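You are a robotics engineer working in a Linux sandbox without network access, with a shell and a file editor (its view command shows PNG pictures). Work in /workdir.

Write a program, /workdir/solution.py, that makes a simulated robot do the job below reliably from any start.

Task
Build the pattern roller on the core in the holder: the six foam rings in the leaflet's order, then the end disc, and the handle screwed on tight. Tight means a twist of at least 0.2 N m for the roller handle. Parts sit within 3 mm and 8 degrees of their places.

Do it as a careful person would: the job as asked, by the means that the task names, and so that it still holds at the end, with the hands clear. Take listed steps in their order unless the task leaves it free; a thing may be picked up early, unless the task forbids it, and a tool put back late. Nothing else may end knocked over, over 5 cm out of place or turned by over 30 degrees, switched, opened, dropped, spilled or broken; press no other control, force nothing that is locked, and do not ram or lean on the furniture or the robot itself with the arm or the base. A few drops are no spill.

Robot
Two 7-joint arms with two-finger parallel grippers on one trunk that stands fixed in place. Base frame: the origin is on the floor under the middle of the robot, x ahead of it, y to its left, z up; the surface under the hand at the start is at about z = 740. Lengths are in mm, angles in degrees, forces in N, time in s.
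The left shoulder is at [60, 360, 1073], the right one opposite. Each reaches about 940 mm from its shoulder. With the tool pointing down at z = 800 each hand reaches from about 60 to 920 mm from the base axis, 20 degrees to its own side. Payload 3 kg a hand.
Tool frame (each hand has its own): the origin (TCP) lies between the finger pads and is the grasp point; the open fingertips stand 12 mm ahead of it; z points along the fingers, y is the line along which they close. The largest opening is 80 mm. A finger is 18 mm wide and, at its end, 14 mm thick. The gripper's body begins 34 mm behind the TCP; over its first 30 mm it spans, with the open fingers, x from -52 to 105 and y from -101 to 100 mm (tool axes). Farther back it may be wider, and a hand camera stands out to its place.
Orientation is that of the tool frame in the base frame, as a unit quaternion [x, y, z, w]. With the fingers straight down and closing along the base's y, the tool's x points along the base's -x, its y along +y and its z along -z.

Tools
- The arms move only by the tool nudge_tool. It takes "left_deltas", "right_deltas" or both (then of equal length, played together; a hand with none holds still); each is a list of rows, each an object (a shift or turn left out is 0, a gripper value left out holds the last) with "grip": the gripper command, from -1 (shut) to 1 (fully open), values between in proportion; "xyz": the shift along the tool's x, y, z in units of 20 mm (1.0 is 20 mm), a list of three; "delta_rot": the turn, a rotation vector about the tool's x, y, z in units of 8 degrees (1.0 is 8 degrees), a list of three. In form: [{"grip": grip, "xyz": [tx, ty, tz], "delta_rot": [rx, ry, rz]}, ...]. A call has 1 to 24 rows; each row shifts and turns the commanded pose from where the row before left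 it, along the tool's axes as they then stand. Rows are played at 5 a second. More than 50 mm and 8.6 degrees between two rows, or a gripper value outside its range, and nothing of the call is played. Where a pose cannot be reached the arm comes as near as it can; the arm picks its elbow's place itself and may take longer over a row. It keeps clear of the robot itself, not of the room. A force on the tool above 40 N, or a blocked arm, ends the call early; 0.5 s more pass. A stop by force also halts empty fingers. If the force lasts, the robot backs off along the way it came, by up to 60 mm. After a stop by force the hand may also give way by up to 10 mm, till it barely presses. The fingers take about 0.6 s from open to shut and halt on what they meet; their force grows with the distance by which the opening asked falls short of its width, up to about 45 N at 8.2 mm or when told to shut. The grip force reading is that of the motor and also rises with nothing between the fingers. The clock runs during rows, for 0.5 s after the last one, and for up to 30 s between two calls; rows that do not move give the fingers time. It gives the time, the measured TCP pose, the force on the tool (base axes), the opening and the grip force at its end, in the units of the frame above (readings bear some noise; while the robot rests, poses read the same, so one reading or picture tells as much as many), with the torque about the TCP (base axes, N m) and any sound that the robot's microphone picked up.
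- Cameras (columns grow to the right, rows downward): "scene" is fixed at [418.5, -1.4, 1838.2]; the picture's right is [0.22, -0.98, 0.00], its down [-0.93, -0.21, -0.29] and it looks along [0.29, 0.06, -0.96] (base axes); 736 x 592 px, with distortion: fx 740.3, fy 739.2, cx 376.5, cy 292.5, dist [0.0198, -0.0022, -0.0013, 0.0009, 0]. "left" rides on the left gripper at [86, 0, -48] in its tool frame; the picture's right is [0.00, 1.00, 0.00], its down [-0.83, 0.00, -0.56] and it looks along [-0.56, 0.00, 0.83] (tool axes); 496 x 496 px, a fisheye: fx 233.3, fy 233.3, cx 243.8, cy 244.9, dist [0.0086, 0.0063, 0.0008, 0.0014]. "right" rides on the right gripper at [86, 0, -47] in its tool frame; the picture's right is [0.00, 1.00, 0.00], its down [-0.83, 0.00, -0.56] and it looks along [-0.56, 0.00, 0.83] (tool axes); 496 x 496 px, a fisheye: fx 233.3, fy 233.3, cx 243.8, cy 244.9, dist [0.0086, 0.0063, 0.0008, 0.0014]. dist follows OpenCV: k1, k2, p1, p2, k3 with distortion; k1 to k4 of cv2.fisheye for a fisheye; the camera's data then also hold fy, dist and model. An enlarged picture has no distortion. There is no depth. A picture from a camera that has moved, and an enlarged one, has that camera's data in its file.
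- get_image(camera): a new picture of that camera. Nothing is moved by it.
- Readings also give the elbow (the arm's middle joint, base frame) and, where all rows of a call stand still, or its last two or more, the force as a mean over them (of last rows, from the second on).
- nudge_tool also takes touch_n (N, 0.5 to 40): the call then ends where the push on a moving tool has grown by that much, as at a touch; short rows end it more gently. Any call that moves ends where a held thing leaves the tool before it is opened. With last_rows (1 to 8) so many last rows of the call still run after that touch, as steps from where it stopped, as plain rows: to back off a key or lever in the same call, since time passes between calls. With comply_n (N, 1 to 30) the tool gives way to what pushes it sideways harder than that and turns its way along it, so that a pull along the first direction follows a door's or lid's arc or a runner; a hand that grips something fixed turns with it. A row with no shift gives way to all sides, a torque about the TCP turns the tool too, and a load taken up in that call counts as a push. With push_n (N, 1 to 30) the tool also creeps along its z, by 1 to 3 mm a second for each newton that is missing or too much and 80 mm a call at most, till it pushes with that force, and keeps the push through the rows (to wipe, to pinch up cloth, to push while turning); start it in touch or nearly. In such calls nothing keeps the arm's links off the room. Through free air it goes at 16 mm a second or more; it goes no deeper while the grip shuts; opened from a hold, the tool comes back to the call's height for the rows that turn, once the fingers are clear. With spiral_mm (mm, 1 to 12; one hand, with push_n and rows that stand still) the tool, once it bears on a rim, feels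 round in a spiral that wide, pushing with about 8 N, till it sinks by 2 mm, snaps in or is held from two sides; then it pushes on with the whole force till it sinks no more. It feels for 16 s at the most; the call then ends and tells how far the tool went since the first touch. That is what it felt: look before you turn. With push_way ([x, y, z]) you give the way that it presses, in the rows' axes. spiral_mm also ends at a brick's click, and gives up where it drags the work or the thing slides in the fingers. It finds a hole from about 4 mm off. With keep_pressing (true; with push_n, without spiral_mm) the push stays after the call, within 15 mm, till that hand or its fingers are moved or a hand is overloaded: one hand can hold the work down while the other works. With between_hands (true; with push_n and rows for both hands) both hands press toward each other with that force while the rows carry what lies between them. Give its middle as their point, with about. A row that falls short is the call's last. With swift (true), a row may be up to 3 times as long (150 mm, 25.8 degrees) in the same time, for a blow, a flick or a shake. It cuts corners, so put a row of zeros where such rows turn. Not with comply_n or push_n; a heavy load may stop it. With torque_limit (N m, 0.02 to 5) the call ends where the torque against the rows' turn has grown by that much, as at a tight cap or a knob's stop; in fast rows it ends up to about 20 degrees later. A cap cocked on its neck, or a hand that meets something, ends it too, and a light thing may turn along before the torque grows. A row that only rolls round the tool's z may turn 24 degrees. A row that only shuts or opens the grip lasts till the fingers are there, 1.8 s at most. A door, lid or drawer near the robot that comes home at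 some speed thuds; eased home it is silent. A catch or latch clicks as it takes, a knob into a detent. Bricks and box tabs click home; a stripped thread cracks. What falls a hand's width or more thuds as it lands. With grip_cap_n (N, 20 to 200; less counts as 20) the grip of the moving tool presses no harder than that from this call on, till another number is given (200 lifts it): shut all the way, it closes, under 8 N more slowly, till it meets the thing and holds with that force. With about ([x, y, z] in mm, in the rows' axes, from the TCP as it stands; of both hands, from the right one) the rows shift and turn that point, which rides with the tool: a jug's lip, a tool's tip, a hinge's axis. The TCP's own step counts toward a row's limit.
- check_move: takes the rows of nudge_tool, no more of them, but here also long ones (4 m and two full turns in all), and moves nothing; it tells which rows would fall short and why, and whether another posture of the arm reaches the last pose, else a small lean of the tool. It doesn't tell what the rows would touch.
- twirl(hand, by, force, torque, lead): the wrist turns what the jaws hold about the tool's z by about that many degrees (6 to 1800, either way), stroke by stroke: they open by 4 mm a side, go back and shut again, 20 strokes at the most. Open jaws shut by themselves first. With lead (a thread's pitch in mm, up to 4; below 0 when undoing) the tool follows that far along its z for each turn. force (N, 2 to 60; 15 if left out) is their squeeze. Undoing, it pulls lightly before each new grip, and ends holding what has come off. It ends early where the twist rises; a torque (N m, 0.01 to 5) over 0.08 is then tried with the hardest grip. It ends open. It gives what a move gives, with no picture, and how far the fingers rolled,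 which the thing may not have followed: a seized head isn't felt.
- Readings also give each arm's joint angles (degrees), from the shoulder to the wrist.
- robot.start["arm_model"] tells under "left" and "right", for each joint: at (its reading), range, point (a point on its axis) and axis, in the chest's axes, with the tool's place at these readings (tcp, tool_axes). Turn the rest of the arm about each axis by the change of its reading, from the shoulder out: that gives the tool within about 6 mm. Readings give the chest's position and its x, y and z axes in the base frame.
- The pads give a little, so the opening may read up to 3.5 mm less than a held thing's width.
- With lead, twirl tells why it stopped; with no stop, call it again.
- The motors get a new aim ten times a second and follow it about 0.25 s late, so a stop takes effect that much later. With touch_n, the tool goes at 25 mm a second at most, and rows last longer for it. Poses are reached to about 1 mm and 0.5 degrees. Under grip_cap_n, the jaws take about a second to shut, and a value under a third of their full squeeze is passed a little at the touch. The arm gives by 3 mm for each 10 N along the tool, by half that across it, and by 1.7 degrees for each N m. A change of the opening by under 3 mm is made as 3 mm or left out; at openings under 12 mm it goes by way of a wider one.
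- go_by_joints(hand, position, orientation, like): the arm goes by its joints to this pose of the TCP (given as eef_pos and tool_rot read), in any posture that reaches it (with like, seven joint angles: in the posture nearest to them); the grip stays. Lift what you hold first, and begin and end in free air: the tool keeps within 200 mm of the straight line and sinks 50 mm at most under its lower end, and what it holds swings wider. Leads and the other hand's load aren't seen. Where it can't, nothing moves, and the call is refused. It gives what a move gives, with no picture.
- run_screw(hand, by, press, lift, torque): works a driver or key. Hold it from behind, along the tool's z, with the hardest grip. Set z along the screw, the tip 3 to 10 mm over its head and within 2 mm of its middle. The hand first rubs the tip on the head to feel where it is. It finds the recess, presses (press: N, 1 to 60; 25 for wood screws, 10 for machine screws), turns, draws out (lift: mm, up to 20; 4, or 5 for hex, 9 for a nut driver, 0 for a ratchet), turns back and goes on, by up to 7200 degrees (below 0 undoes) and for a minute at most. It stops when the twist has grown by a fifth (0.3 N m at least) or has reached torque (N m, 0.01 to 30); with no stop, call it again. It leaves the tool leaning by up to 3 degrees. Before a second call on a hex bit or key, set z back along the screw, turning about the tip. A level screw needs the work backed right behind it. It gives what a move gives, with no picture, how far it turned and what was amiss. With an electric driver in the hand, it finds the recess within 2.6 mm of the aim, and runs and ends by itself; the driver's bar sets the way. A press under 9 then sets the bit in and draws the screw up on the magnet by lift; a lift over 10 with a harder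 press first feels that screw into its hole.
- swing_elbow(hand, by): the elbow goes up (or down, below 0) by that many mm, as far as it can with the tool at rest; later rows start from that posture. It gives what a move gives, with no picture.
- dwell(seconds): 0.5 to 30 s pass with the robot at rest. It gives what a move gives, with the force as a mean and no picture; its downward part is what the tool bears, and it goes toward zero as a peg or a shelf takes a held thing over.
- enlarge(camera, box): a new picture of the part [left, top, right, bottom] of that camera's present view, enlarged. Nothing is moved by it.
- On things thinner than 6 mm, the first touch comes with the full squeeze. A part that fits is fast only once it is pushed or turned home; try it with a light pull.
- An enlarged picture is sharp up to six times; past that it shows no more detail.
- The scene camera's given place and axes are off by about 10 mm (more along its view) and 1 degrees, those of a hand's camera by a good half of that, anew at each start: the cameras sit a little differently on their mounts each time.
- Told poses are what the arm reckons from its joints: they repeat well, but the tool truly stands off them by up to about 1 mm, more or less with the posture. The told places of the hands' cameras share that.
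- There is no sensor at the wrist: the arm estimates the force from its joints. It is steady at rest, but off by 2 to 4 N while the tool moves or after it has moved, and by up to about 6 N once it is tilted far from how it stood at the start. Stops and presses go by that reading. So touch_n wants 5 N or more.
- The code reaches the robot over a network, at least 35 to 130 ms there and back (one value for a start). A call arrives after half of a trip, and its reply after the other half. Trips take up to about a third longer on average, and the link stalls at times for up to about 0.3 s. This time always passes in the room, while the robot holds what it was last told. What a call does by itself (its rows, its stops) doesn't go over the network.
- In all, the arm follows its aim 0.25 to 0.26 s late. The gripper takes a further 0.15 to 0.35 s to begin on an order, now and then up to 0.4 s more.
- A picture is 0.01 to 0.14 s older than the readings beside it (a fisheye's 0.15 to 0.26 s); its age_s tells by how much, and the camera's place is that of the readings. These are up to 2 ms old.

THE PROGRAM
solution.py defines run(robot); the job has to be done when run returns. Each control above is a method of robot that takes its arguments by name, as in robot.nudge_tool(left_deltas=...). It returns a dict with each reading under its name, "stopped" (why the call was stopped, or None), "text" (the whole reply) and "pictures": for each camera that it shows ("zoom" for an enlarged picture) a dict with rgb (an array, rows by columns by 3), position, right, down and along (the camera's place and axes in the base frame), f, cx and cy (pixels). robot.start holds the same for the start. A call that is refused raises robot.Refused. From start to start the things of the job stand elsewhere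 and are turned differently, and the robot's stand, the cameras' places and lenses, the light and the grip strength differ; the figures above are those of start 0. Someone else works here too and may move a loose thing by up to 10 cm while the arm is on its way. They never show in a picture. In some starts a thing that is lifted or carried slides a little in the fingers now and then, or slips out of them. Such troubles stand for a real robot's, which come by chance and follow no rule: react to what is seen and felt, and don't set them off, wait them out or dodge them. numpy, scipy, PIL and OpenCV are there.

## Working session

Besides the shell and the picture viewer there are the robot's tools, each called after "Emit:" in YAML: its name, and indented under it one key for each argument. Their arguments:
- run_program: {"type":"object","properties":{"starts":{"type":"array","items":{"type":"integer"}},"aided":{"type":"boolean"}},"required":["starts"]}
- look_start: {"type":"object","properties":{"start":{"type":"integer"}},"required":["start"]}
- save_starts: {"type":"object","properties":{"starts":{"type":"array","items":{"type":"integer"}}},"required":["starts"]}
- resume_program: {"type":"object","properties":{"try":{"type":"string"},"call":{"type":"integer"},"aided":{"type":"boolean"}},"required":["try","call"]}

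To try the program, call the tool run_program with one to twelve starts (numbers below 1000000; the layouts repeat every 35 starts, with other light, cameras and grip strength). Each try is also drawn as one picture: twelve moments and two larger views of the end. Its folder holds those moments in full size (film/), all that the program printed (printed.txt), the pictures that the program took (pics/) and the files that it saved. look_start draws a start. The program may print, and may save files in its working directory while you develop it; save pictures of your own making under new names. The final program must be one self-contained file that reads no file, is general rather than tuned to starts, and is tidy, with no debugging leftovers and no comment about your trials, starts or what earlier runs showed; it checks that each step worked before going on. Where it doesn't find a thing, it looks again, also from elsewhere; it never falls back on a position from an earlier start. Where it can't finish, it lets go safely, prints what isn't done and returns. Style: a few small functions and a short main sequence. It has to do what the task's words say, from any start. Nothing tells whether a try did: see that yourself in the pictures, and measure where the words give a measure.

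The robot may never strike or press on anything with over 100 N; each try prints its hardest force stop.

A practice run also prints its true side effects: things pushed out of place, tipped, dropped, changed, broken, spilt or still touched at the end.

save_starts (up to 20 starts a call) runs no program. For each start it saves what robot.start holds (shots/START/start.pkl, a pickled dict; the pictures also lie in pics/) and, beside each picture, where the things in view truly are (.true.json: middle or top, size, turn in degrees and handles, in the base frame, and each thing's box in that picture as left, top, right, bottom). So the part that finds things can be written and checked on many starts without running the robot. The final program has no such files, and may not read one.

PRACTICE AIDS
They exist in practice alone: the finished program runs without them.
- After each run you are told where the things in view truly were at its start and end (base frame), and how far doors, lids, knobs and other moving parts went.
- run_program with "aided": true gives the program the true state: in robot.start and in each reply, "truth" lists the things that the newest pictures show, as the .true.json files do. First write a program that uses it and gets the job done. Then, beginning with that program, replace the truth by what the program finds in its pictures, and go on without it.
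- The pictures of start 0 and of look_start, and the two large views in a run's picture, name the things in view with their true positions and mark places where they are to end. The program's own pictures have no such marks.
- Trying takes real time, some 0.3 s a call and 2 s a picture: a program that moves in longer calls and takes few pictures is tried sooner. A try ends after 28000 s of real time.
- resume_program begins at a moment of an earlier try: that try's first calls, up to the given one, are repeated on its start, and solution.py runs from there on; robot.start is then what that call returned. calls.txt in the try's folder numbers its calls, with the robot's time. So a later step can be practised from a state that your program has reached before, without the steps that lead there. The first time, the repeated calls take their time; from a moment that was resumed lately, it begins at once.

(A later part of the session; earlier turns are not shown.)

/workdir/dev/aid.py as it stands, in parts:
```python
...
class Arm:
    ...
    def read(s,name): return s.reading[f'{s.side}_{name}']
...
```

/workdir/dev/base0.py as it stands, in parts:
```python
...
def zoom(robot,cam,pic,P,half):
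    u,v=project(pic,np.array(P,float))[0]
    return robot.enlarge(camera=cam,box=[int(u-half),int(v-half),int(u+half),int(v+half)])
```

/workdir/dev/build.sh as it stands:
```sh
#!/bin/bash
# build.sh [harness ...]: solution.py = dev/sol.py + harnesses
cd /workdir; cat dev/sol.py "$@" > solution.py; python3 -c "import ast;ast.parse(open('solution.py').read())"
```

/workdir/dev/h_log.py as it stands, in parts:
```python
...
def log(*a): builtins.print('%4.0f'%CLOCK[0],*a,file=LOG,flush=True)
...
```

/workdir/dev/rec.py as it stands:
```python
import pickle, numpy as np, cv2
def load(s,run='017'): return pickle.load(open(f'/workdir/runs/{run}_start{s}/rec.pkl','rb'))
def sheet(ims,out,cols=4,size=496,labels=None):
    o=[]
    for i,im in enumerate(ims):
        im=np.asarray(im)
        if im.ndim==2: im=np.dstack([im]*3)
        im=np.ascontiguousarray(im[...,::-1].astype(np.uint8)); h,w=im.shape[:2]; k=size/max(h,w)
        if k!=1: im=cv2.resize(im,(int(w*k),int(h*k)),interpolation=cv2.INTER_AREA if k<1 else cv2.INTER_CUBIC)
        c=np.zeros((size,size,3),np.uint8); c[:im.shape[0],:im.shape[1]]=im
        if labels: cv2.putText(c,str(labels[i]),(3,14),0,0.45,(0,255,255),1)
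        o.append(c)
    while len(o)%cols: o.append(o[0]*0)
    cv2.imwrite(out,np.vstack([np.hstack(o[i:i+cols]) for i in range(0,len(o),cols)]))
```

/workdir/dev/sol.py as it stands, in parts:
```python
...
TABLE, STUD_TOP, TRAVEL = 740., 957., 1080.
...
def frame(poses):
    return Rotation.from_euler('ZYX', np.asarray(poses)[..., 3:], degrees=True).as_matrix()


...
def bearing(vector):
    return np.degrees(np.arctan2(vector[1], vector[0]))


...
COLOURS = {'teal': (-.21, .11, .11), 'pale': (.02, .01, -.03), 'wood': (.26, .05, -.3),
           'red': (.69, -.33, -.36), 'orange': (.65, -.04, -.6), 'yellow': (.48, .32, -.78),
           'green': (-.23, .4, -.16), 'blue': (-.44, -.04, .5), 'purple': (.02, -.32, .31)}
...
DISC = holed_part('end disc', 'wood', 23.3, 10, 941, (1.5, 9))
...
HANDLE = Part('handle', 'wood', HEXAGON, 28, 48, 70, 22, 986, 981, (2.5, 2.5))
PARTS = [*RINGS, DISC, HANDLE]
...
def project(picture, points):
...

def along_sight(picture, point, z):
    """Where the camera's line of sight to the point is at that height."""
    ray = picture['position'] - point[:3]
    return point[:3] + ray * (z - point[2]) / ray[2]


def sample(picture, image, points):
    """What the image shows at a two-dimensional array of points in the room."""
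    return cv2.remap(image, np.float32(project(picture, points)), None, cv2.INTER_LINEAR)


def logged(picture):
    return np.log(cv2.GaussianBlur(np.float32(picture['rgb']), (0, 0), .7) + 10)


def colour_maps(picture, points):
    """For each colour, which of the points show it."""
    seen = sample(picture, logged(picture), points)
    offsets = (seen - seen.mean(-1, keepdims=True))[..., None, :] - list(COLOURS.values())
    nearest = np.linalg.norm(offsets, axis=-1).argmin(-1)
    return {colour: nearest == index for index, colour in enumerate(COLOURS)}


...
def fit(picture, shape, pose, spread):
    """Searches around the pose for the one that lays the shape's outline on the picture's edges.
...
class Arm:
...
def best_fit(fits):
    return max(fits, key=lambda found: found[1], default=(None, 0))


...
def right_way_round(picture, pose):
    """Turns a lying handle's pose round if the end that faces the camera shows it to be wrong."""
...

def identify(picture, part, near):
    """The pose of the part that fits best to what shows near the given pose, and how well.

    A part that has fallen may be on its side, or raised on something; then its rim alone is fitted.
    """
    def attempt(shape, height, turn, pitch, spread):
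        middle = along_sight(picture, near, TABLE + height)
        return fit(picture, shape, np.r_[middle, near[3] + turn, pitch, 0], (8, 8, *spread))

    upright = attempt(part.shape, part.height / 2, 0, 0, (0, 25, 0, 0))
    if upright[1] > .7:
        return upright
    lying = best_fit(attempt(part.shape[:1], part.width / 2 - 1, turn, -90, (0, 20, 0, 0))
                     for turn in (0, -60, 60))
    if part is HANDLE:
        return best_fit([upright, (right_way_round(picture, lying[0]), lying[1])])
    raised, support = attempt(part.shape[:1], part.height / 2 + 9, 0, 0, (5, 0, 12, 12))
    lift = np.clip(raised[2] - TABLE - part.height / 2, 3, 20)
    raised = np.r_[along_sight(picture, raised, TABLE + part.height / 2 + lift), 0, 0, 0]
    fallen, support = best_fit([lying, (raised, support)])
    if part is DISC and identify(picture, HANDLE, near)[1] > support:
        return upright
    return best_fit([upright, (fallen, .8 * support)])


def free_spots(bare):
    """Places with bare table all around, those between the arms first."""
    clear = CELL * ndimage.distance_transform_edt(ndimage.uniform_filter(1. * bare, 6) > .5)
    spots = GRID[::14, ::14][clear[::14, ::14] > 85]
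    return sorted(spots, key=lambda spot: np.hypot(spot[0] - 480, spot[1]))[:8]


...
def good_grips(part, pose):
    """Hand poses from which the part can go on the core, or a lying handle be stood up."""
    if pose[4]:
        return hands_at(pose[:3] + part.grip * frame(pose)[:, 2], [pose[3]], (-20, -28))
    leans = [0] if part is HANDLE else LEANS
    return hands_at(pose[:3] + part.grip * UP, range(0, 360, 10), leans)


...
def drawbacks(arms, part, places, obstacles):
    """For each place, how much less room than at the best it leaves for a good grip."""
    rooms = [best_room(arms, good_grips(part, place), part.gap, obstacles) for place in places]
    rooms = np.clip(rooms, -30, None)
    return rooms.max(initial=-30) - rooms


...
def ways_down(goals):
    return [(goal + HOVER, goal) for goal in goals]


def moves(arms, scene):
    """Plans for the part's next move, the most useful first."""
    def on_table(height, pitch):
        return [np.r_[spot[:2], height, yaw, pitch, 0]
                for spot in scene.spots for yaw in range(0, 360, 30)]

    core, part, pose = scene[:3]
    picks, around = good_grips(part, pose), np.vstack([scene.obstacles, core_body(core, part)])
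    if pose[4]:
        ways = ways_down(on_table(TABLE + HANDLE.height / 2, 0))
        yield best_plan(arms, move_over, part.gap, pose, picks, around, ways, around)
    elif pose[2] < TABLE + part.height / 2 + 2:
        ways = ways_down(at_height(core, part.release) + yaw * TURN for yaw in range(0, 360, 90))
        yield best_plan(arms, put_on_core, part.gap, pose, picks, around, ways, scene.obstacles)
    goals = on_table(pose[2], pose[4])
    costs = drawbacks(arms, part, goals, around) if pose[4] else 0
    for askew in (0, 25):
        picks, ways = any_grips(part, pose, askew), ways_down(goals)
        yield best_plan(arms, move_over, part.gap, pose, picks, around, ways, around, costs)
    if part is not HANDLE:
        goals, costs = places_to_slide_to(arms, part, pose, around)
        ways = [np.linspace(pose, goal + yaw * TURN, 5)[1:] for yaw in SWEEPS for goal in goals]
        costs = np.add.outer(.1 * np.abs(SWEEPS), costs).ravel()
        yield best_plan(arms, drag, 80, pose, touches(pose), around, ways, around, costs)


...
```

Emit:
run_program:
  starts: [2,3,7,10]
  aided: true

```text
start 2: the program ran to its end; ended at 3110 s after 1581 calls; force stops 0; side effects: none; picture: runs/041_start2/film.png
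truly, at the start (base frame, mm): dotted foam ring middle [631.0, -75.0, 749.0], turned -167.0 degrees; barred foam ring middle [795.0, -4.0, 749.0], turned 28.0 degrees; starred foam ring middle [768.0, 172.0, 749.0], turned -76.0 degrees; chequered foam ring middle [562.0, 38.0, 749.0], turned -78.0 degrees; speckled foam ring middle [568.0, 333.0, 749.0], turned -87.0 degrees; diamond foam ring middle [756.0, -278.0, 749.0], turned -78.0 degrees; end disc middle [629.0, 193.0, 745.0], turned 1.0 degrees; roller handle middle [781.0, 261.0, 753.0], turned -149.0 degrees; roller core middle [660.0, 50.0, 852.0], turned -90.0 degrees
truly, at the end (base frame, mm): dotted foam ring middle [660.0, 49.0, 837.0], turned 179.0 degrees; barred foam ring middle [488.0, -74.0, 766.0], turned -90.0 degrees; starred foam ring middle [768.0, 172.0, 749.0], turned -76.0 degrees; chequered foam ring middle [562.0, 38.0, 749.0], turned -78.0 degrees; speckled foam ring middle [568.0, 333.0, 749.0], turned -87.0 degrees; diamond foam ring middle [756.0, -278.0, 749.0], turned -78.0 degrees; end disc middle [629.0, 193.0, 745.0], turned 1.0 degrees; roller handle middle [781.0, 261.0, 753.0], turned -149.0 degrees; roller core middle [660.0, 50.0, 852.0], turned -91.0 degrees
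Stopped because the orange ring would not go on. Not done: putting on the orange ring, putting on the yellow ring, putting on the green ring, putting on the blue ring, putting on the purple ring, putting on the end disc, putting on the handle, tightening the handle.

start 3: the program ran to its end; ended at 1431 s after 789 calls; force stops 1, the hardest at 42 N; side effects: none; picture: runs/041_start3/film.png
truly, at the start (base frame, mm): dotted foam ring middle [553.0, 168.0, 749.0], turned -175.0 degrees; barred foam ring middle [727.0, -22.0, 749.0], turned -150.0 degrees; starred foam ring middle [785.0, 67.0, 749.0], turned 27.0 degrees; chequered foam ring middle [745.0, 373.0, 749.0], turned 48.0 degrees; speckled foam ring middle [469.0, 140.0, 749.0], turned -35.0 degrees; diamond foam ring middle [632.0, -187.0, 749.0], turned 95.0 degrees; end disc middle [494.0, -115.0, 745.0], turned 100.0 degrees; roller handle middle [659.0, 259.0, 753.0], turned -98.0 degrees; roller core middle [660.0, 150.0, 852.0], turned -90.0 degrees
truly, at the end (base frame, mm): dotted foam ring middle [660.0, 150.0, 837.0], turned 0.0 degrees; barred foam ring middle [660.0, 150.0, 855.0], turned 180.0 degrees; starred foam ring middle [660.0, 150.0, 873.0], turned -90.0 degrees; chequered foam ring middle [660.0, 150.0, 891.0], turned 90.0 degrees; speckled foam ring middle [654.0, 191.0, 775.0], turned -167.0 degrees; diamond foam ring middle [632.0, -187.0, 749.0], turned 95.0 degrees; end disc middle [494.0, -115.0, 745.0], turned 100.0 degrees; roller handle middle [659.0, 263.0, 753.0], turned -100.0 degrees
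Stopped because the blue ring was not found. Not done: putting on the blue ring, putting on the purple ring, putting on the end disc, putting on the handle, tightening the handle.

start 7: the program ran to its end; ended at 1941 s after 983 calls; force stops 1, the hardest at 45 N; side effects: none; picture: runs/041_start7/film.png
truly, at the start (base frame, mm): dotted foam ring middle [518.0, 43.0, 749.0], turned 50.0 degrees; barred foam ring middle [799.0, 74.0, 749.0], turned -128.0 degrees; starred foam ring middle [764.0, -46.0, 749.0], turned 103.0 degrees; chequered foam ring middle [683.0, 355.0, 749.0], turned -137.0 degrees; speckled foam ring middle [564.0, -97.0, 749.0], turned -151.0 degrees; diamond foam ring middle [817.0, -138.0, 749.0], turned -8.0 degrees; end disc middle [708.0, -225.0, 745.0], turned 41.0 degrees; roller handle middle [578.0, 248.0, 753.0], turned 124.0 degrees; roller core middle [660.0, 0.0, 852.0], turned -90.0 degrees; pattern roller leaflet middle [962.0, 333.0, 873.0], turned -91.0 degrees
truly, at the end (base frame, mm): dotted foam ring middle [660.0, -1.0, 837.0], turned -90.0 degrees; barred foam ring middle [660.0, 0.0, 855.0], turned -90.0 degrees; starred foam ring middle [660.0, 0.0, 873.0], turned -90.0 degrees; chequered foam ring middle [660.0, 0.0, 891.0], turned 180.0 degrees; speckled foam ring middle [660.0, -1.0, 909.0], turned -180.0 degrees; diamond foam ring middle [660.0, -1.0, 927.0], turned 180.0 degrees; end disc middle [660.0, -1.0, 941.0], turned -179.0 degrees; roller handle middle [660.0, 0.0, 986.0], turned 0.0 degrees

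start 10: the program ran to its end; ended at 2490 s after 1270 calls; force stops 0; side effects: none; picture: runs/041_start10/film.png
truly, at the start (base frame, mm): dotted foam ring middle [575.0, 42.0, 749.0], turned -51.0 degrees; barred foam ring middle [715.0, 269.0, 749.0], turned 57.0 degrees; starred foam ring middle [768.0, 57.0, 749.0], turned -10.0 degrees; chequered foam ring middle [746.0, 175.0, 749.0], turned 63.0 degrees; speckled foam ring middle [782.0, 416.0, 749.0], turned -99.0 degrees; diamond foam ring middle [675.0, -147.0, 749.0], turned 154.0 degrees; end disc middle [670.0, -41.0, 745.0], turned -38.0 degrees; roller handle middle [591.0, 189.0, 753.0], turned 178.0 degrees; roller core middle [660.0, 100.0, 852.0], turned -90.0 degrees
truly, at the end (base frame, mm): dotted foam ring middle [660.0, 100.0, 837.0], turned -90.0 degrees; barred foam ring middle [660.0, 100.0, 855.0], turned -90.0 degrees; starred foam ring middle [660.0, 100.0, 873.0], turned -90.0 degrees; chequered foam ring middle [660.0, 100.0, 891.0], turned 90.0 degrees; speckled foam ring middle [482.0, -71.0, 767.0], turned -89.0 degrees; diamond foam ring middle [675.0, -147.0, 749.0], turned 154.0 degrees; end disc middle [670.0, -41.0, 745.0], turned -38.0 degrees; roller handle middle [590.0, 189.0, 753.0], turned 176.0 degrees; roller core middle [660.0, 100.0, 852.0], turned -90.0 degrees
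Stopped because the blue ring would not go on. Not done: putting on the blue ring, putting on the purple ring, putting on the end disc, putting on the handle, tightening the handle.
```

```bash
cd /workdir
f() { grep -v "REFUSED go_by\|thread_on True\|identify far.*sup 0.[789].*err \[ *-\?[0-9]\.[0-9]* *-\?[0-9]\.[0-9]* *-\?0" runs/$1/log.txt | sed 's/  */ /g' | cut -c1-150; }; f 041_start2 | head -50
```

```text
 51 core [660.7 49.9 740. -0.4 0. 0. ] err [ 0.7 -0.1 -0.4] supports [1.0, 1.0, 0.65, 0.7, 0.68, 0.85, 0.8, 0.8, 0.88, 0.62, 0.45, 0.9, 0.5, 0.55, 0.8
 51 DONE 0 red ring
 51 plan l put_on_core room 22 pick [630, -76, 753, 30, 0, 0] put [661, 50, 931, 17, 0, 0]
 70 identify close red ring [632.1 -74.5 749. 11.9 0. ] sup 0.93 err [ 1.1 0.5 0. -1.1]
 70 plan l put_on_core room 22 pick [632, -74, 753, 30, 0, 0] put [661, 50, 931, 18, 0, 0]
 86 ODDED red ring stack False [627.0, -48.0, 749.0] tilt 180
 94 DONE 0 red ring
 94 plan r put_on_core room 22 pick [627, -47, 753, 100, 0, 0] put [661, 50, 931, -14, 0, 0]
 112 identify close red ring [625.3 -47.4 749. -66.1 0. ] sup 0.93 err [-1.7 0.6 0. -0.1]
 112 plan r put_on_core room 22 pick [625, -47, 753, 100, 0, 0] put [661, 50, 931, -14, 0, 0]
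 148 DONE 1 orange ring
 148 plan r put_on_core room 22 pick [811, -13, 756, 70, -28, 0] put [662, 49, 934, 125, -28, 0]
 166 identify close orange ring [811. -9.8 749. -66.3 0. ] sup 0.81 err [-2. -0.8 0. -9.3]
 166 plan r put_on_core room 22 pick [811, -11, 756, 70, -28, 0] put [662, 49, 934, 136, -28, 0]
 208 LEANT ['the right wrist leant on something, up to 44 N']
 208 nudge_tool right {'touch_n': 8} -> the arm was blocked (hand on something outside) [485.6 -6.8 806. ] F [-0.8 -0.4 -0.8] 
 210 ODDED orange ring edge False [479.0, -7.0, 767.0] tilt 90
 218 ODD far orange ring [478.7 -3.5 769. 0. 0. ] sup 0.80 err [-0.3 3.5 2. 0. ]
 218 ODD far orange ring [480.2 -1.8 763.8 -0.8 -90. ] sup 0.72 err [ 1.2 5.2 -3.2 -0.8]
 218 DONE 1 orange ring
 218 plan r move_over room 22 pick [479, -3, 772, 0, 10, 0] put [431, 102, 772, 0, 10, 0]
 235 ODD close orange ring [479.5 -6.5 763.8 0.3 -90. ] sup 0.68 err [ 0.5 0.5 -3.2 0.3]
 235 plan r move_over room 22 pick [480, -6, 767, 0, 10, 0] put [374, 102, 767, 120, 10, 0]
 261 nudge_tool right {'touch_n': 8} -> TOUCH [374.5 101.5 766.1] F [0.1 1. 1.1] 
 261 set_down [ 0.8 -1. -0.7 0.2 -0.1 -0. ] gap 52.1
 269 ODD far orange ring [383. 104.8 769. 0. 0. ] sup 0.78 err [ 1. 1.8 2. -30. ]
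 269 ODD far orange ring [382.4 107.4 765.1 0. 0. ] sup 0.80 err [ 0.4 4.4 -1.9 -30. ]
 269 DONE 1 orange ring
 269 plan r move_over room 22 pick [384, 105, 772, 0, 10, 0] put [431, -10, 772, 0, 10, 0]
 286 ODD close orange ring [382.4 103.2 763.8 -60.8 -90. ] sup 0.72 err [ 0.4 0.2 -3.2 -0.8]
 286 plan r move_over room 22 pick [382, 104, 767, 119, 10, 0] put [487, -66, 767, 0, 10, 0]
 303 ODD close orange ring [378.1 106.2 769. 0. 0. ] sup 0.66 err [ -3.9 3.2 2. -30. ]
 303 plan r move_over room 22 pick [378, 107, 772, 120, 10, 0] put [431, -10, 772, 0, 10, 0]
 329 nudge_tool right {'touch_n': 8} -> TOUCH [431.1 -9.4 771.8] F [-0.3 -0.2 0.7] 
 329 set_down [ 0.6 0.6 -0.2 -0.3 -0.4 0.1] gap 52.1
 337 ODD far orange ring [426.6 -20.4 769. 0. 0. ] sup 0.80 err [-0.4 3.6 2. 1. ]
 337 ODD far orange ring [429. -8.4 752. 0. 0. ] sup 0.80 err [ 2. 15.6 -15. 1. ]
 337 DONE 1 orange ring
 337 plan l move_over room 22 pick [429, -8, 755, -10, 10, 0] put [543, -122, 755, -10, 10, 0]
 355 ODD close orange ring [431.5 -23.3 769. 0. 0. ] sup 0.72 err [4.5 0.7 2. 1. ]
 355 plan l move_over room 22 pick [432, -23, 772, -10, 10, 0] put [543, -66, 772, -10, 10, 0]
 380 nudge_tool left {'touch_n': 8} -> TOUCH [541.1 -65.2 772. ] F [-0.5 -0.7 -0.2] 
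 380 set_down [-1.4 0.9 0. -0.2 0.2 -0.2] gap 53.8
 388 ODD far orange ring [534.9 -78.3 769. 0. 0. ] sup 0.80 err [-0.1 4.7 2. 1. ]
 388 ODD far orange ring [536. -79.2 763.8 -2.4 -90. ] sup 0.72 err [ 1. 3.8 -3.2 -1.4]
 388 DONE 1 orange ring
 388 plan l move_over room 19 pick [535, -78, 772, 10, 0, 0] put [430, -66, 772, 10, 0, 0]
 405 ODD close orange ring [539.7 -83.5 769. 0. 0. ] sup 0.72 err [ 4.7 -0.5 2. 1. ]
 405 plan l move_over room 19 pick [540, -84, 772, 10, 0, 0] put [430, -66, 772, 10, 0, 0]
 429 nudge_tool left {'touch_n': 8} -> TOUCH [430. -65.7 771.4] F [-0.2 -1.5 -1.2] 
```

```bash
cd /workdir; f() { grep "ODD\|FAILED\|LEANT\|WRONG\|thread_on\|force" runs/$1/log.txt | sed 's/  */ /g' | cut -c1-130; }; f 041_start3 | grep -v "far" | head -60; echo; f 041_start7 | grep -v far | head -60
```

```text
 96 ODDED red ring plate False [655.0, 212.0, 767.0] tilt 25
 158 ODD close red ring [654.9 212.7 768.3 0. 0. ] sup 0.72 err [-0.1 0.7 1.3 15. ]
 172 ODD close red ring [655.5 212.2 768. 0. 0. ] sup 0.72 err [ 0.5 0.2 1. 15. ]
 248 thread_on True red ring l lean 0 true off [-1.6 1.9 -1. 0.1 0. ] gauge 0.0 probes [-7.7] 1 gap 52.2
 297 LEANT ['the left wrist leant on something, up to 17 N']
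 298 LEANT ['the left wrist leant on something, up to 20 N']
 300 LEANT ['the left wrist leant on something, up to 20 N']
 300 ODDED orange ring lean False [743.0, 74.0, 760.0] tilt 26
 373 thread_on True orange ring r lean -10 true off [-3.9 3.6 12. 3.3 26. ] gauge 0.0 probes [9.1] 1 gap 52.6
 417 ODDED yellow ring stack False [450.0, -400.0, 749.0] tilt 0
 475 thread_on True yellow ring r lean 48 true off [ 0.1 1.9 -0.2 0.1 0. ] gauge 0.0 probes [-6.3] 1 gap 52.1
 544 ODDED green ring edge True [481.0, -5.0, 767.0] tilt 90
 569 ODD close green ring [483.3 -5.8 763.8 0.1 -90. ] sup 0.64 err [ 2.3 -0.8 -3.2 0.1]
 620 ODD close green ring [377.4 -7.8 763.8 60.6 -90. ] sup 0.66 err [ 1.4 0.2 -3.2 0.6]
 635 ODD close green ring [376.9 -6.1 763.8 62.1 -90. ] sup 0.62 err [ 0.9 1.9 -3.2 2.1]
 685 ODD close green ring [600.6 -15.2 769. 0. 0. ] sup 0.68 err [ 0.6 -3.2 3. -28. ]
 701 ODD close green ring [603.1 -12.4 763.8 -62.6 -90. ] sup 0.68 err [ 3.1 -0.4 -2.2 -0.6]
 717 ODD close green ring [600.6 -15.5 769. 0. 0. ] sup 0.66 err [ 0.6 -3.5 3. -28. ]
 723 approach FAILED green ring
 740 ODD close green ring [603. -12.4 763.8 -62.6 -90. ] sup 0.66 err [ 3. -0.4 -2.2 -0.6]
 756 ODD close green ring [600.9 -14.8 769. 0. 0. ] sup 0.60 err [ 0.9 -2.8 3. -28. ]
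 772 ODD close green ring [603.1 -12.2 763.8 -62.8 -90. ] sup 0.70 err [ 3.1 -0.2 -2.2 -0.8]
 772 approach FAILED green ring
 796 ODD close green ring [603.5 -11.2 763.8 -61.9 -90. ] sup 0.70 err [ 3.5 0.8 -2.2 0.1]
 812 ODD close green ring [600.7 -15.3 769. 0. 0. ] sup 0.60 err [ 0.7 -3.3 3. -28. ]
 828 ODD close green ring [602.6 -13.4 763.8 -62.2 -90. ] sup 0.66 err [ 2.6 -1.4 -2.2 -0.2]
 828 approach FAILED green ring
 851 ODD close green ring [602.9 -12.4 763.8 -62.4 -90. ] sup 0.68 err [ 2.9 -0.4 -2.2 -0.4]
 867 ODD close green ring [600.9 -14.7 769. 0. 0. ] sup 0.60 err [ 0.9 -2.7 3. -28. ]
 883 ODD close green ring [603.2 -12.3 763.8 -62.3 -90. ] sup 0.68 err [ 3.2 -0.3 -2.2 -0.3]
 883 approach FAILED green ring
 908 ODD close green ring [600.7 -15.3 769. 0. 0. ] sup 0.58 err [ 0.7 -3.3 3. -28. ]
 923 ODD close green ring [602.8 -12.5 763.8 -62.7 -90. ] sup 0.70 err [ 2.8 -0.5 -2.2 -0.7]
 939 ODD close green ring [600.6 -14.9 769. 0. 0. ] sup 0.60 err [ 0.6 -2.9 3. -28. ]
 939 approach FAILED green ring
 962 ODD close green ring [602.2 -14.1 763.8 117.4 -90. ] sup 0.66 err [ 2.2 -2.1 -2.2 -0.6]
 985 ODD close green ring [598.2 -9.1 769. 0. 0. ] sup 0.66 err [ -1.8 2.9 3. -28. ]
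1037 ODD close green ring [380.2 -9.3 763.8 58.2 -90. ] sup 0.72 err [ 3.2 -1.3 -3.2 0.2]
1059 ODD close green ring [374.7 -10.9 769. 0. 0. ] sup 0.68 err [-2.3 -2.9 2. 32. ]
1110 ODD close green ring [431.9 49.3 763.8 59.7 -90. ] sup 0.68 err [ 1.9 0.3 -3.2 -0.3]
1126 ODD close green ring [430.9 51.8 763.8 58.4 -90. ] sup 0.64 err [ 0.9 2.8 -3.2 -1.6]
1177 ODD close green ring [602.8 -11.4 763.8 -58.6 -90. ] sup 0.76 err [ 2.8 1.6 -2.2 -0.6]
1194 ODD close green ring [600.9 -15.4 769. 0. 0. ] sup 0.64 err [ 0.9 -2.4 3. -32. ]
1245 ODD close green ring [542.5 45.1 763.8 -0.8 -90. ] sup 0.64 err [ 2.5 -0.9 -2.2 -2.8]
1336 thread_on True green ring r lean 10 true off [ 1.4 1.6 -0. -0.1 0. ] gauge 0.0 probes [22. 21.8 21. -6.6] 4 gap 52.5
1386 nudge_tool left {} -> the force on the tool passed its limit at 42 N (the readings are from after the stop) [662.7 214. 841.6
1386 ODDED blue ring plate False [654.0, 191.0, 775.0] tilt 90
1404 seated WRONG green ring False true z 891.0 from [ 597.3 -408.1 1157.1]

 85 ODDED red ring lean False [744.0, 54.0, 749.0] tilt 180
 144 thread_on True red ring l lean -20 true off [ 1.4 -0.7 -3.5 4.9 179. ] gauge 0.0 probes [25.3 -6.3] 2 gap 51.8
 194 ODDED orange ring stack False [770.0, -39.0, 767.0] tilt 0
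 220 ODD close orange ring [771.3 -44. 769. 0. 0. ] sup 0.60 err [ 1.3 -5. 2. 32. ]
 267 ODD close orange ring [770.9 -37.1 769. 0. 0. ] sup 0.72 err [ 0.9 1.9 2. 32. ]
 267 approach FAILED orange ring
 398 ODD close orange ring [767.5 -35.8 769. 0. 0. ] sup 0.64 err [-2.5 2.2 2. 32. ]
 398 approach FAILED orange ring
 487 approach FAILED orange ring
 539 ODD close orange ring [770. -38.6 769. 0. 0. ] sup 0.66 err [-0. -0.6 2. 32. ]
 559 approach FAILED orange ring
 592 ODD close orange ring [774.1 -41.6 769. 0. 0. ] sup 0.56 err [ 4.1 -3.6 2. 32. ]
 592 approach FAILED orange ring
 617 approach FAILED orange ring
 641 ODD close orange ring [770.4 -44.5 769. 0. 0. ] sup 0.58 err [ 0.4 -6.5 2. 32. ]
 696 ODD close orange ring [770.8 -39.5 769. 0. 0. ] sup 0.70 err [ 0.8 -1.5 2. 32. ]
 696 approach FAILED orange ring
 732 ODD close orange ring [775.9 -43.6 769. 0. 0. ] sup 0.60 err [ 5.9 -5.6 2. 32. ]
 750 ODD close orange ring [768.8 -39. 769. 0. 0. ] sup 0.72 err [-1.2 -1. 2. 32. ]
 774 approach FAILED orange ring
 807 approach FAILED orange ring
 890 approach FAILED orange ring
 921 approach FAILED orange ring
1020 ODD close orange ring [761.6 -48.3 766.9 0. 0. ] sup 0.68 err [ 0.6 -5.3 4.9 -29. ]
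1042 ODD close orange ring [761.8 -48.5 769. 0. 0. ] sup 0.78 err [ 0.8 -5.5 7. -29. ]
1119 take FAILED [ 0.3 -0.4 17.2 0.1 0.2 -0. ] gap 70.1
1219 thread_on True orange ring r lean -28 true off [ 0.2 -0.9 -0.2 3.2 1. ] gauge 0.0 probes [-4.] 1 gap 52.2
1265 take FAILED [ 1.4 0.1 36.5 -1.3 0.7 1. ] gap 70.1
1319 thread_on True yellow ring r lean 10 true off [ 0.4 -0.2 -0.3 -0.8 0. ] gauge 0.0 probes [-7.7] 1 gap 52.2
1369 ODDED green ring plate False [659.0, 109.0, 749.0] tilt 0
1421 thread_on True green ring l lean 0 true off [ 0.5 -0.4 -0.6 2. 1. ] gauge 0.0 probes [-8.] 1 gap 52.2
1463 nudge_tool left {} -> the force on the tool passed its limit at 45 N (the readings are from after the stop) [686.3 46.3 941. 
1463 ODDED blue ring lean False [439.0, 405.0, 749.0] tilt 0
1521 thread_on True blue ring l lean 20 true off [-1.2 -0.3 0.5 -6.9 0. ] gauge 0.0 probes [20.9 21.2 -6.4] 3 gap 52.2
1575 ODDED purple ring stack True [712.0, -221.0, 759.0] tilt 0
1600 ODD close purple ring [ 710.4 -221.6 761.5 0. 0. ] sup 0.72 err [-1.6 -0.6 2.5 8. ]
1662 thread_on True purple ring r lean 10 true off [ 0.1 -0.1 0.1 -0.1 1. ] gauge 0.0 probes [-0.8] 1 gap 52.5
1726 LEANT ['the right wrist leant on something, up to 46 N']
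1727 LEANT ['the right wrist leant on something, up to 14 N']
1728 LEANT ['the right wrist leant on something, up to 39 N']
1728 ODDED end disc edge False [524.0, 0.0, 745.0] tilt 180
1728 LEANT ['the right wrist leant on something, up to 13 N']
1730 LEANT ['the right wrist leant on something, up to 12 N']
1779 thread_on True end disc r lean 10 true off [ -0.1 -0.4 0.7 0.1 180. ] gauge 0.0 probes [-0.6] 1 gap 46.1
1933 thread_on True handle r lean 0 true off [-0.1 -0.3 -0.2 -0.2 0. ] gauge 0.3 probes [0.2] 1 gap 25.6
```

```bash
cd /workdir; cat runs/03[3-9]*/log.txt runs/040*/log.txt | grep "close" | grep -o "[a-z]* [a-z]* \[.*sup [0-9.]*" | awk '{k=($2=="ring"?"ring":$2); s=$NF; b=int(s*20)/20; h[k" "b]++} END{for(x in h) print x,h[x]}' | sort | awk '{printf "%s:%s=%s  ",$1,$2,$3}'; echo; grep -h "ODDED\|ODD close" runs/041_start10/log.txt | sed 's/  */ /g' | head -24; cat dev/fits.py; ls runs/041_start7/pics | wc -l; ls runs/041_start7/pics | head -8
```

```text
disc:1=5  handle:0.7=1  handle:1=11  ring:0.8=5  ring:0.85=10  ring:0.9=13  ring:0.95=3  
 99 ODDED red ring edge False [593.0, -64.0, 749.0] tilt 0
 201 ODDED orange ring plate False [653.0, 176.0, 753.0] tilt 10
 860 ODDED yellow ring lean False [772.0, 56.0, 767.0] tilt 90
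 895 ODD close yellow ring [772.6 56.1 763.8 -22.1 -90. ] sup 0.76 err [ 0.6 0.1 -3.2 -0.1]
 942 ODD close yellow ring [770.4 46.3 763.8 -22. -90. ] sup 0.72 err [ 2.4 1.3 -3.2 0. ]
 957 ODD close yellow ring [769.8 45.2 763.8 -27.2 -90. ] sup 0.70 err [ 1.8 0.2 -3.2 -5.2]
 979 ODD close yellow ring [ 770.1 46. 763.8 -202.5 -90. ] sup 0.72 err [ 2.1 1. -3.2 -0.5]
1005 ODD close yellow ring [769. 44.8 763.8 -22. -90. ] sup 0.76 err [ 1. -0.2 -3.2 -0. ]
1021 ODD close yellow ring [770.6 45. 763.8 -25. -90. ] sup 0.70 err [ 2.6 -0. -3.2 -3. ]
1044 ODD close yellow ring [ 770. 46. 763.8 -202.6 -90. ] sup 0.72 err [ 2. 1. -3.2 -0.6]
1070 ODD close yellow ring [768.7 45.1 768.2 0. 0. ] sup 0.78 err [ 0.7 0.1 1.2 22. ]
1105 ODD close yellow ring [771.8 51.4 762.1 0. 0. ] sup 0.76 err [ 3.8 5.4 -3.9 0. ]
1140 ODD close yellow ring [772.7 45.5 765.7 0. 0. ] sup 0.76 err [ 0.7 -0.5 -0.3 -1. ]
1176 ODD close yellow ring [773.5 45.4 765.7 0. 0. ] sup 0.76 err [ 0.5 -0.6 -0.3 -1. ]
1196 ODD close yellow ring [772.2 44.7 763.8 0.2 -90. ] sup 0.74 err [-0.8 -1.3 -2.2 -0.8]
1223 ODD close yellow ring [774.9 45.9 763.8 1.5 -90. ] sup 0.74 err [ 1.9 -0.1 -2.2 0.5]
1263 ODD close yellow ring [775.3 24.9 763.8 1.5 -90. ] sup 0.72 err [ 2.3 -0.1 -3.2 1.5]
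1394 ODDED green ring stack True [786.0, 418.0, 767.0] tilt 0
1420 ODD close green ring [785. 420.2 765.9 0. 0. ] sup 0.60 err [-1. 2.2 -1.1 24. ]
1468 ODD close green ring [765.9 421.2 768.4 0. 0. ] sup 0.66 err [-0.1 2.2 1.4 40. ]
1484 ODD close green ring [764.2 420.5 769. 0. 0. ] sup 0.80 err [-1.8 1.5 2. 40. ]
1631 ODDED blue ring edge False [477.0, -1.0, 767.0] tilt 90
1656 ODD close blue ring [480.1 -2. 769. 0. 0. ] sup 0.68 err [ 3.1 -1. 2. 0. ]
1708 ODD close blue ring [540.1 -63.1 769. 0. 0. ] sup 0.60 err [ 0.1 -0.1 2. 31. ]
import sys,pickle; sys.path.insert(0,'dev')
from sol import *
from rec import sheet
def drawn(rec,k=1):
    (pose,sup),pic,shape=rec[:3]; im=np.ascontiguousarray(pic['rgb']).copy()
    eye=(pic['position']-pose[:3])@frame(pose)
    for c,_ in shape:
        for u,v in project(pic,placed(outline(c,eye)[0],pose)): cv2.circle(im,(int(u*16),int(v*16)),14,(255,255,255),-1,cv2.LINE_AA,4)
    return im
def fits(run): return pickle.load(open(f'runs/{run}/fits.pkl','rb'))
982
000_left.json
000_left.png
000_right.json
000_right.png
000_scene.json
000_scene.png
002_left.json
002_left.png
```

```bash
cd /workdir; python3 - <<'E'
s=open('dev/sol.py').read()
a=s.index("def identify(picture, part, near):"); b=s.index("def free_spots")
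s=s[:a]+'''def fit_at(picture, shape, near, height, turn=0, pitch=0, tilt=0):
    """Fits the shape about where the camera sees the pose, with its middle at that height."""
    ray = picture['position'] - near[:3]
    middle = near[:3] + ray * (TABLE + height - near[2]) / ray[2]
    return fit(picture, shape, np.r_[middle, near[3] + turn, pitch, 0], (8, 8, 0, 23, tilt, tilt))


def fit_fallen(picture, part, near):
    """The pose of a ring or disc that stands on its edge, or lies on or against something."""
    own = colours_in(logged(picture))[part.colour]
    alone = dict(picture, rgb=100 * np.exp(np.where(own[..., None], COLOURS[part.colour], COLOURS['teal'])))
    pose, support = best_fit(fit_at(alone, part.shape[:1], near, part.height / 2 + 17, turn, pitch, 10)
                             for turn, pitch in ((0, 0), (0, -90), (-60, -90), (60, -90)))
    axis = frame(pose)[:, 2]
    return np.r_[pose[:3], bearing(axis), -90 * (abs(axis[2]) < .6), 0], .8 * support


def identify(picture, part, near):
    """The pose of the part that fits best to what shows near the given pose, and how well."""
    upright = fit_at(picture, part.shape, near, part.height / 2)
    if upright[1] > .7:
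        return upright
    if part is HANDLE:
        pose, support = best_fit(fit_at(picture, part.shape, near, 13, turn, -90) for turn in (0, -60, 60))
        return best_fit([upright, (right_way_round(picture, pose), support)])
    if part is DISC and identify(picture, HANDLE, near)[1] > .7:
        return upright
    return best_fit([upright, fit_fallen(picture, part, near)])


'''+s[b:]
a=s.index("def along_sight"); b=s.index("def sample(")
s=s[:a]+s[b:]
s=s.replace('''def colour_maps(picture, points):
    """For each colour, which of the points show it."""
    seen = sample(picture, logged(picture), points)
    offsets = (seen - seen.mean(-1, keepdims=True))[..., None, :] - list(COLOURS.values())
    nearest = np.linalg.norm(offsets, axis=-1).argmin(-1)
    return {colour: nearest == index for index, colour in enumerate(COLOURS)}
''','''def colours_in(image):
    """For each colour, which pixels show it."""
    offsets = (image - image.mean(-1, keepdims=True))[..., None, :] - list(COLOURS.values())
    nearest = np.linalg.norm(offsets, axis=-1).argmin(-1)
    return {colour: nearest == index for index, colour in enumerate(COLOURS)}


def colour_maps(picture, points):
    return colours_in(sample(picture, logged(picture), points))
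''')
s=s.replace('''    if pose[4]:
        ways = ways_down(on_table(TABLE + HANDLE.height / 2, 0))''','''    to_stand_up = part is HANDLE and pose[4]
    if to_stand_up:
        ways = ways_down(on_table(TABLE + HANDLE.height / 2, 0))''')
s=s.replace('''    goals = on_table(pose[2], pose[4])
    costs = drawbacks(arms, part, goals, around) if pose[4] else 0''','''    goals = on_table(pose[2], pose[4] if to_stand_up else pose[4] / 2)  # so a ring tips flat
    costs = drawbacks(arms, part, goals, around) if to_stand_up else 0''')
open('dev/sol.py','w').write(s)
E
cat > tmp/t14.py <<'E'
import sys,json,glob,re,time; sys.path.insert(0,'dev')
from sol import *
from PIL import Image
np.set_printoptions(suppress=True,precision=0,linewidth=200)
print(open('runs/041_start7/calls.txt').read()[:600]); print(sorted(glob.glob('runs/041_start7/pics/*'))[20:30]); print(open(sorted(glob.glob('runs/041_start7/pics/*zoom*json'))[30]).read()[:1500])
E
python3 tmp/t14.py
```

```text
1 1.3 s nudge_tool
2 1.3 s get_image
3 2.1 s nudge_tool
4 2.2 s get_image
5 3.4 s nudge_tool
6 6.0 s go_by_joints
7 7.2 s nudge_tool
8 8.4 s nudge_tool
9 10.6 s go_by_joints
10 11.8 s nudge_tool
11 11.8 s get_image
12 11.9 s get_image
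13 12.8 s get_image
14 12.8 s enlarge
15 14.1 s nudge_tool
16 18.4 s go_by_joints
17 21.7 s nudge_tool
18 21.8 s get_image
19 21.9 s enlarge
20 23.4 s nudge_tool
21 26.3 s go_by_joints
22 29.6 s nudge_tool
23 29.7 s get_image
24 29.8 s enlarge
25 31.2 s nudge_tool
26 34.1 s go_by_joints
27 37.5 s nudge_tool
28 37.6 s get_image
29 37.6 s enlarge
30 39.1 s nudge_to
['runs/041_start7/pics/022_zoom.json', 'runs/041_start7/pics/022_zoom.png', 'runs/041_start7/pics/027_right.json', 'runs/041_start7/pics/027_right.png', 'runs/041_start7/pics/028_zoom.json', 'runs/041_start7/pics/028_zoom.png', 'runs/041_start7/pics/033_right.json', 'runs/041_start7/pics/033_right.png', 'runs/041_start7/pics/034_zoom.json', 'runs/041_start7/pics/034_zoom.png']
{"position": [376.4, -462.2, 1174.2], "right": [-0.6407, 0.7679, 0.0017], "down": [0.4528, 0.3758, 0.8085], "along": [0.6202, 0.5187, -0.5885], "f": 1026.8, "cx": -102.4, "cy": 48.7, "age_s": 0.222}
```

```bash
cd /workdir; cat > tmp/t14.py <<'E'
import sys,json,glob,re,time,os; sys.path.insert(0,'dev')
from sol import *
from PIL import Image
np.set_printoptions(suppress=True,precision=0,linewidth=200)
rng=np.random.default_rng(0); seen={}
for run in ('041_start2','041_start3','041_start7','041_start10'):
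    calls=[l.split() for l in open(f'runs/{run}/calls.txt')]
    for l in open(f'runs/{run}/log.txt'):
        m=re.match(r'\s*(\d+)\s+(ODD|identify) (close|far) (\w+ \w+) \[(.*?)\] sup (\S+) err \[(.*?)\]',l)
        if not m: continue
        t=int(m[1]); est=np.array(m[5].split(),float); e=np.array(m[7].split(),float); true=est[:3]-e[:3]
        part=next(p for p in PARTS if p.name==m[4])
        if true[2]<TABLE+part.height/2+2: continue
        key=(run,m[4],m[3],round(true[2])); seen[key]=seen.get(key,0)+1
        if seen[key]>(4 if m[3]=='close' else 2): continue
        for c in calls:
            if c[3]=='enlarge' and abs(float(c[1])-t)<=.6:
                f=f'runs/{run}/pics/{int(c[0])-1:03d}_zoom'
                if not os.path.exists(f+'.json'): continue
                p={k:np.array(v) for k,v in json.load(open(f+'.json')).items()}; p['rgb']=np.array(Image.open(f+'.png').convert('RGB'))
                uv=project(p,true)
                if np.abs(uv/p['rgb'].shape[0]-.5).max()>.25: continue
                t0=time.time(); pose,sup=identify(p,part,np.r_[true+np.r_[rng.normal(0,4,2),0],0,0,0])
                print(run[9:],t,m[3],m[4],'z %.0f'%true[2],'old',m[6],'new %.2f'%sup,'err',pose[:3]-true,'pitch',pose[4],'yawerr %.0f'%((pose[3]-(est[3]-e[3])+45)%90-45),'%.1fs'%(time.time()-t0)); break
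E
python3 tmp/t14.py
```

```text
3 172 close red ring z 767 old 0.72 new 0.58 err [ 9.  1. -1.] pitch -90.0 yawerr -14 0.6s
```

```bash
cd /workdir; python3 - <<'E'
s=open('tmp/t14.py').read()
s=s.replace("""    for l in open(f'runs/{run}/log.txt'):""","""    zs=sorted(glob.glob(f'runs/{run}/pics/*zoom.json'),key=lambda f:int(os.path.basename(f).split('_')[0])); calls=[c for c in calls if c[3]=='enlarge']; print(len(zs),len(calls))
    for l in open(f'runs/{run}/log.txt'):""")
s=s.replace("for c in calls:\n","for c,f in zip(calls,zs):\n").replace("""f=f'runs/{run}/pics/{int(c[0])-1:03d}_zoom'""","f=f[:-5]")
open('tmp/t14.py','w').write(s)
E
python3 tmp/t14.py
```

```text
306 306
2 218 far orange ring z 767 old 0.80 new 0.68 err [-2.  7. -1.] pitch -90.0 yawerr 2 0.6s
2 218 far orange ring z 767 old 0.72 new 0.68 err [-2.  7. -1.] pitch -90.0 yawerr 2 0.5s
2 235 close orange ring z 767 old 0.68 new 0.56 err [-4.  2. -1.] pitch -90.0 yawerr -4 0.5s
2 286 close orange ring z 767 old 0.72 new 0.64 err [-5. -1. -1.] pitch -90.0 yawerr -0 0.5s
2 303 close orange ring z 767 old 0.66 new 0.54 err [ 2. -1. -1.] pitch -90.0 yawerr 3 0.5s
2 355 close orange ring z 767 old 0.72 new 0.58 err [-1.  5. -1.] pitch -90.0 yawerr -2 0.5s
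2 768 close orange ring z 766 old 0.68 new 0.64 err [-4.  1.  0.] pitch -90.0 yawerr -1 0.5s
2 791 close orange ring z 766 old 0.76 new 0.64 err [ 3. -0. -0.] pitch 0.0 yawerr 1 0.5s
2 842 close orange ring z 766 old 0.68 new 0.64 err [-5.  1. -0.] pitch -90.0 yawerr 0 0.6s
2 858 close orange ring z 766 old 0.72 new 0.54 err [-0. -3.  0.] pitch -90.0 yawerr 4 0.5s
144 144
3 104 far red ring z 767 old 0.57 new 0.58 err [  3.  17. -18.] pitch 0.0 yawerr 2 0.5s
3 158 close red ring z 767 old 0.72 new 0.64 err [ 0. -7. -1.] pitch 0.0 yawerr 7 0.5s
3 172 close red ring z 767 old 0.72 new 0.62 err [ 2. -7. -1.] pitch 0.0 yawerr 6 0.6s
3 325 close orange ring z 760 old 0.76 new 0.72 err [  7.   1. -11.] pitch 0.0 yawerr -3 0.1s
3 348 close orange ring z 760 old 0.64 new 0.67 err [  6.   3. -11.] pitch 0.0 yawerr 1 0.5s
3 569 close green ring z 767 old 0.64 new 0.60 err [ 4. -0. -1.] pitch -90.0 yawerr -0 0.5s
3 620 close green ring z 767 old 0.66 new 0.64 err [-1.  2. -1.] pitch -90.0 yawerr 1 0.5s
3 635 close green ring z 767 old 0.62 new 0.60 err [-2.  2. -1.] pitch -90.0 yawerr 0 0.6s
3 669 far green ring z 766 old 0.66 new 0.62 err [ 4. -7.  0.] pitch -90.0 yawerr -29 0.5s
3 669 far green ring z 766 old 0.70 new 0.64 err [ 5. -7. -0.] pitch -90.0 yawerr -29 0.5s
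3 685 close green ring z 766 old 0.68 new 0.44 err [ 1. -9.  0.] pitch 0.0 yawerr -4 0.5s
3 701 close green ring z 766 old 0.68 new 0.70 err [ 5. -0.  0.] pitch -90.0 yawerr -0 0.5s
3 717 close green ring z 766 old 0.66 new 0.47 err [  3.  -8. -17.] pitch 0.0 yawerr 37 0.5s
3 740 close green ring z 766 old 0.66 new 0.68 err [ 4. -0.  0.] pitch -90.0 yawerr -0 0.5s
3 1037 close green ring z 767 old 0.72 new 0.72 err [ 5. -2. -1.] pitch -90.0 yawerr 1 0.5s
198 198
7 220 close orange ring z 767 old 0.60 new 0.62 err [-15.   8. -18.] pitch 0.0 yawerr 1 0.5s
7 240 close orange ring z 767 old 0.68 new 0.68 err [ -6.   8. -18.] pitch 0.0 yawerr 0 0.5s
7 267 close orange ring z 767 old 0.72 new 0.68 err [  4. -12. -18.] pitch 0.0 yawerr -1 0.5s
7 306 close orange ring z 767 old 0.62 new 0.50 err [ -1.  26. -18.] pitch 0.0 yawerr -2 0.5s
7 993 close orange ring z 762 old 0.81 new 0.79 err [  6.  -4. -13.] pitch 0.0 yawerr 6 0.1s
7 1020 close orange ring z 762 old 0.68 new 0.62 err [ 1. -3.  4.] pitch 0.0 yawerr 22 0.5s
7 1042 close orange ring z 762 old 0.78 new 0.60 err [ 2. -4.  4.] pitch 0.0 yawerr 19 0.4s
7 1583 far purple ring z 759 old 0.91 new 0.92 err [ 10. -14. -10.] pitch 0.0 yawerr 11 0.1s
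7 1583 far purple ring z 759 old 0.91 new 0.91 err [ 10. -14. -10.] pitch 0.0 yawerr 16 0.1s
7 1600 close purple ring z 759 old 0.72 new 0.64 err [ 10.   4. -10.] pitch 0.0 yawerr 1 0.4s
259 259
10 233 close orange ring z 753 old 0.75 new 0.83 err [ 4. -9. -4.] pitch 0.0 yawerr 2 0.1s
10 253 far orange ring z 753 old 0.80 new 0.81 err [  1. -12.  -4.] pitch 0.0 yawerr 1 0.1s
10 279 close orange ring z 753 old 0.76 new 0.67 err [ 8.  4. -4.] pitch 0.0 yawerr -1 0.4s
10 325 close orange ring z 753 old 0.83 new 0.88 err [ 6.  1. -4.] pitch 0.0 yawerr 1 0.1s
10 370 close orange ring z 753 old 0.78 new 0.84 err [-1. -5. -4.] pitch 0.0 yawerr 2 0.1s
10 895 close yellow ring z 767 old 0.76 new 0.64 err [ 5. -0. -1.] pitch -90.0 yawerr -0 0.6s
10 942 close yellow ring z 767 old 0.72 new 0.56 err [ 3. -2. -1.] pitch -90.0 yawerr -2 0.5s
10 957 close yellow ring z 767 old 0.70 new 0.68 err [ 3. -2. -1.] pitch -90.0 yawerr -1 0.5s
10 979 close yellow ring z 767 old 0.72 new 0.72 err [ 4. -2. -1.] pitch -90.0 yawerr -3 0.4s
10 1087 far yellow ring z 766 old 0.72 new 0.80 err [ -3. -11.   0.] pitch -90.0 yawerr -36 0.4s
10 1087 far yellow ring z 766 old 0.70 new 0.80 err [ -4. -11.   0.] pitch -90.0 yawerr 5 0.6s
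10 1105 close yellow ring z 766 old 0.76 new 0.66 err [ 2.  4. -0.] pitch -90.0 yawerr 3 0.5s
10 1140 close yellow ring z 766 old 0.76 new 0.64 err [-1. -3.  0.] pitch -90.0 yawerr 0 0.5s
10 1176 close yellow ring z 766 old 0.76 new 0.60 err [-1. -2.  0.] pitch -90.0 yawerr 0 0.4s
10 1196 close yellow ring z 766 old 0.74 new 0.62 err [-1.  1. -0.] pitch -90.0 yawerr -0 0.4s
10 1420 close green ring z 767 old 0.60 new 0.58 err [ 19.  -5. -18.] pitch 0.0 yawerr -1 0.4s
10 1451 far green ring z 767 old 0.84 new 0.94 err [ 24.  53. -18.] pitch 0.0 yawerr 8 0.1s
10 1468 close green ring z 767 old 0.66 new 0.58 err [ 8. -4. -1.] pitch 0.0 yawerr 31 0.4s
10 1484 close green ring z 767 old 0.80 new 0.67 err [ 13.  -2. -18.] pitch 0.0 yawerr 1 0.4s
10 1656 close blue ring z 767 old 0.68 new 0.60 err [ 3. -2. -1.] pitch -90.0 yawerr -1 0.4s
10 1708 close blue ring z 767 old 0.60 new 0.56 err [ 4. -3. -1.] pitch 0.0 yawerr 21 0.4s
10 1731 close blue ring z 767 old 0.62 new 0.62 err [ 4. -6. -1.] pitch -90.0 yawerr -0 0.6s
10 1754 close blue ring z 767 old 0.60 new 0.52 err [ 2. -5. -1.] pitch -90.0 yawerr 5 0.5s
```

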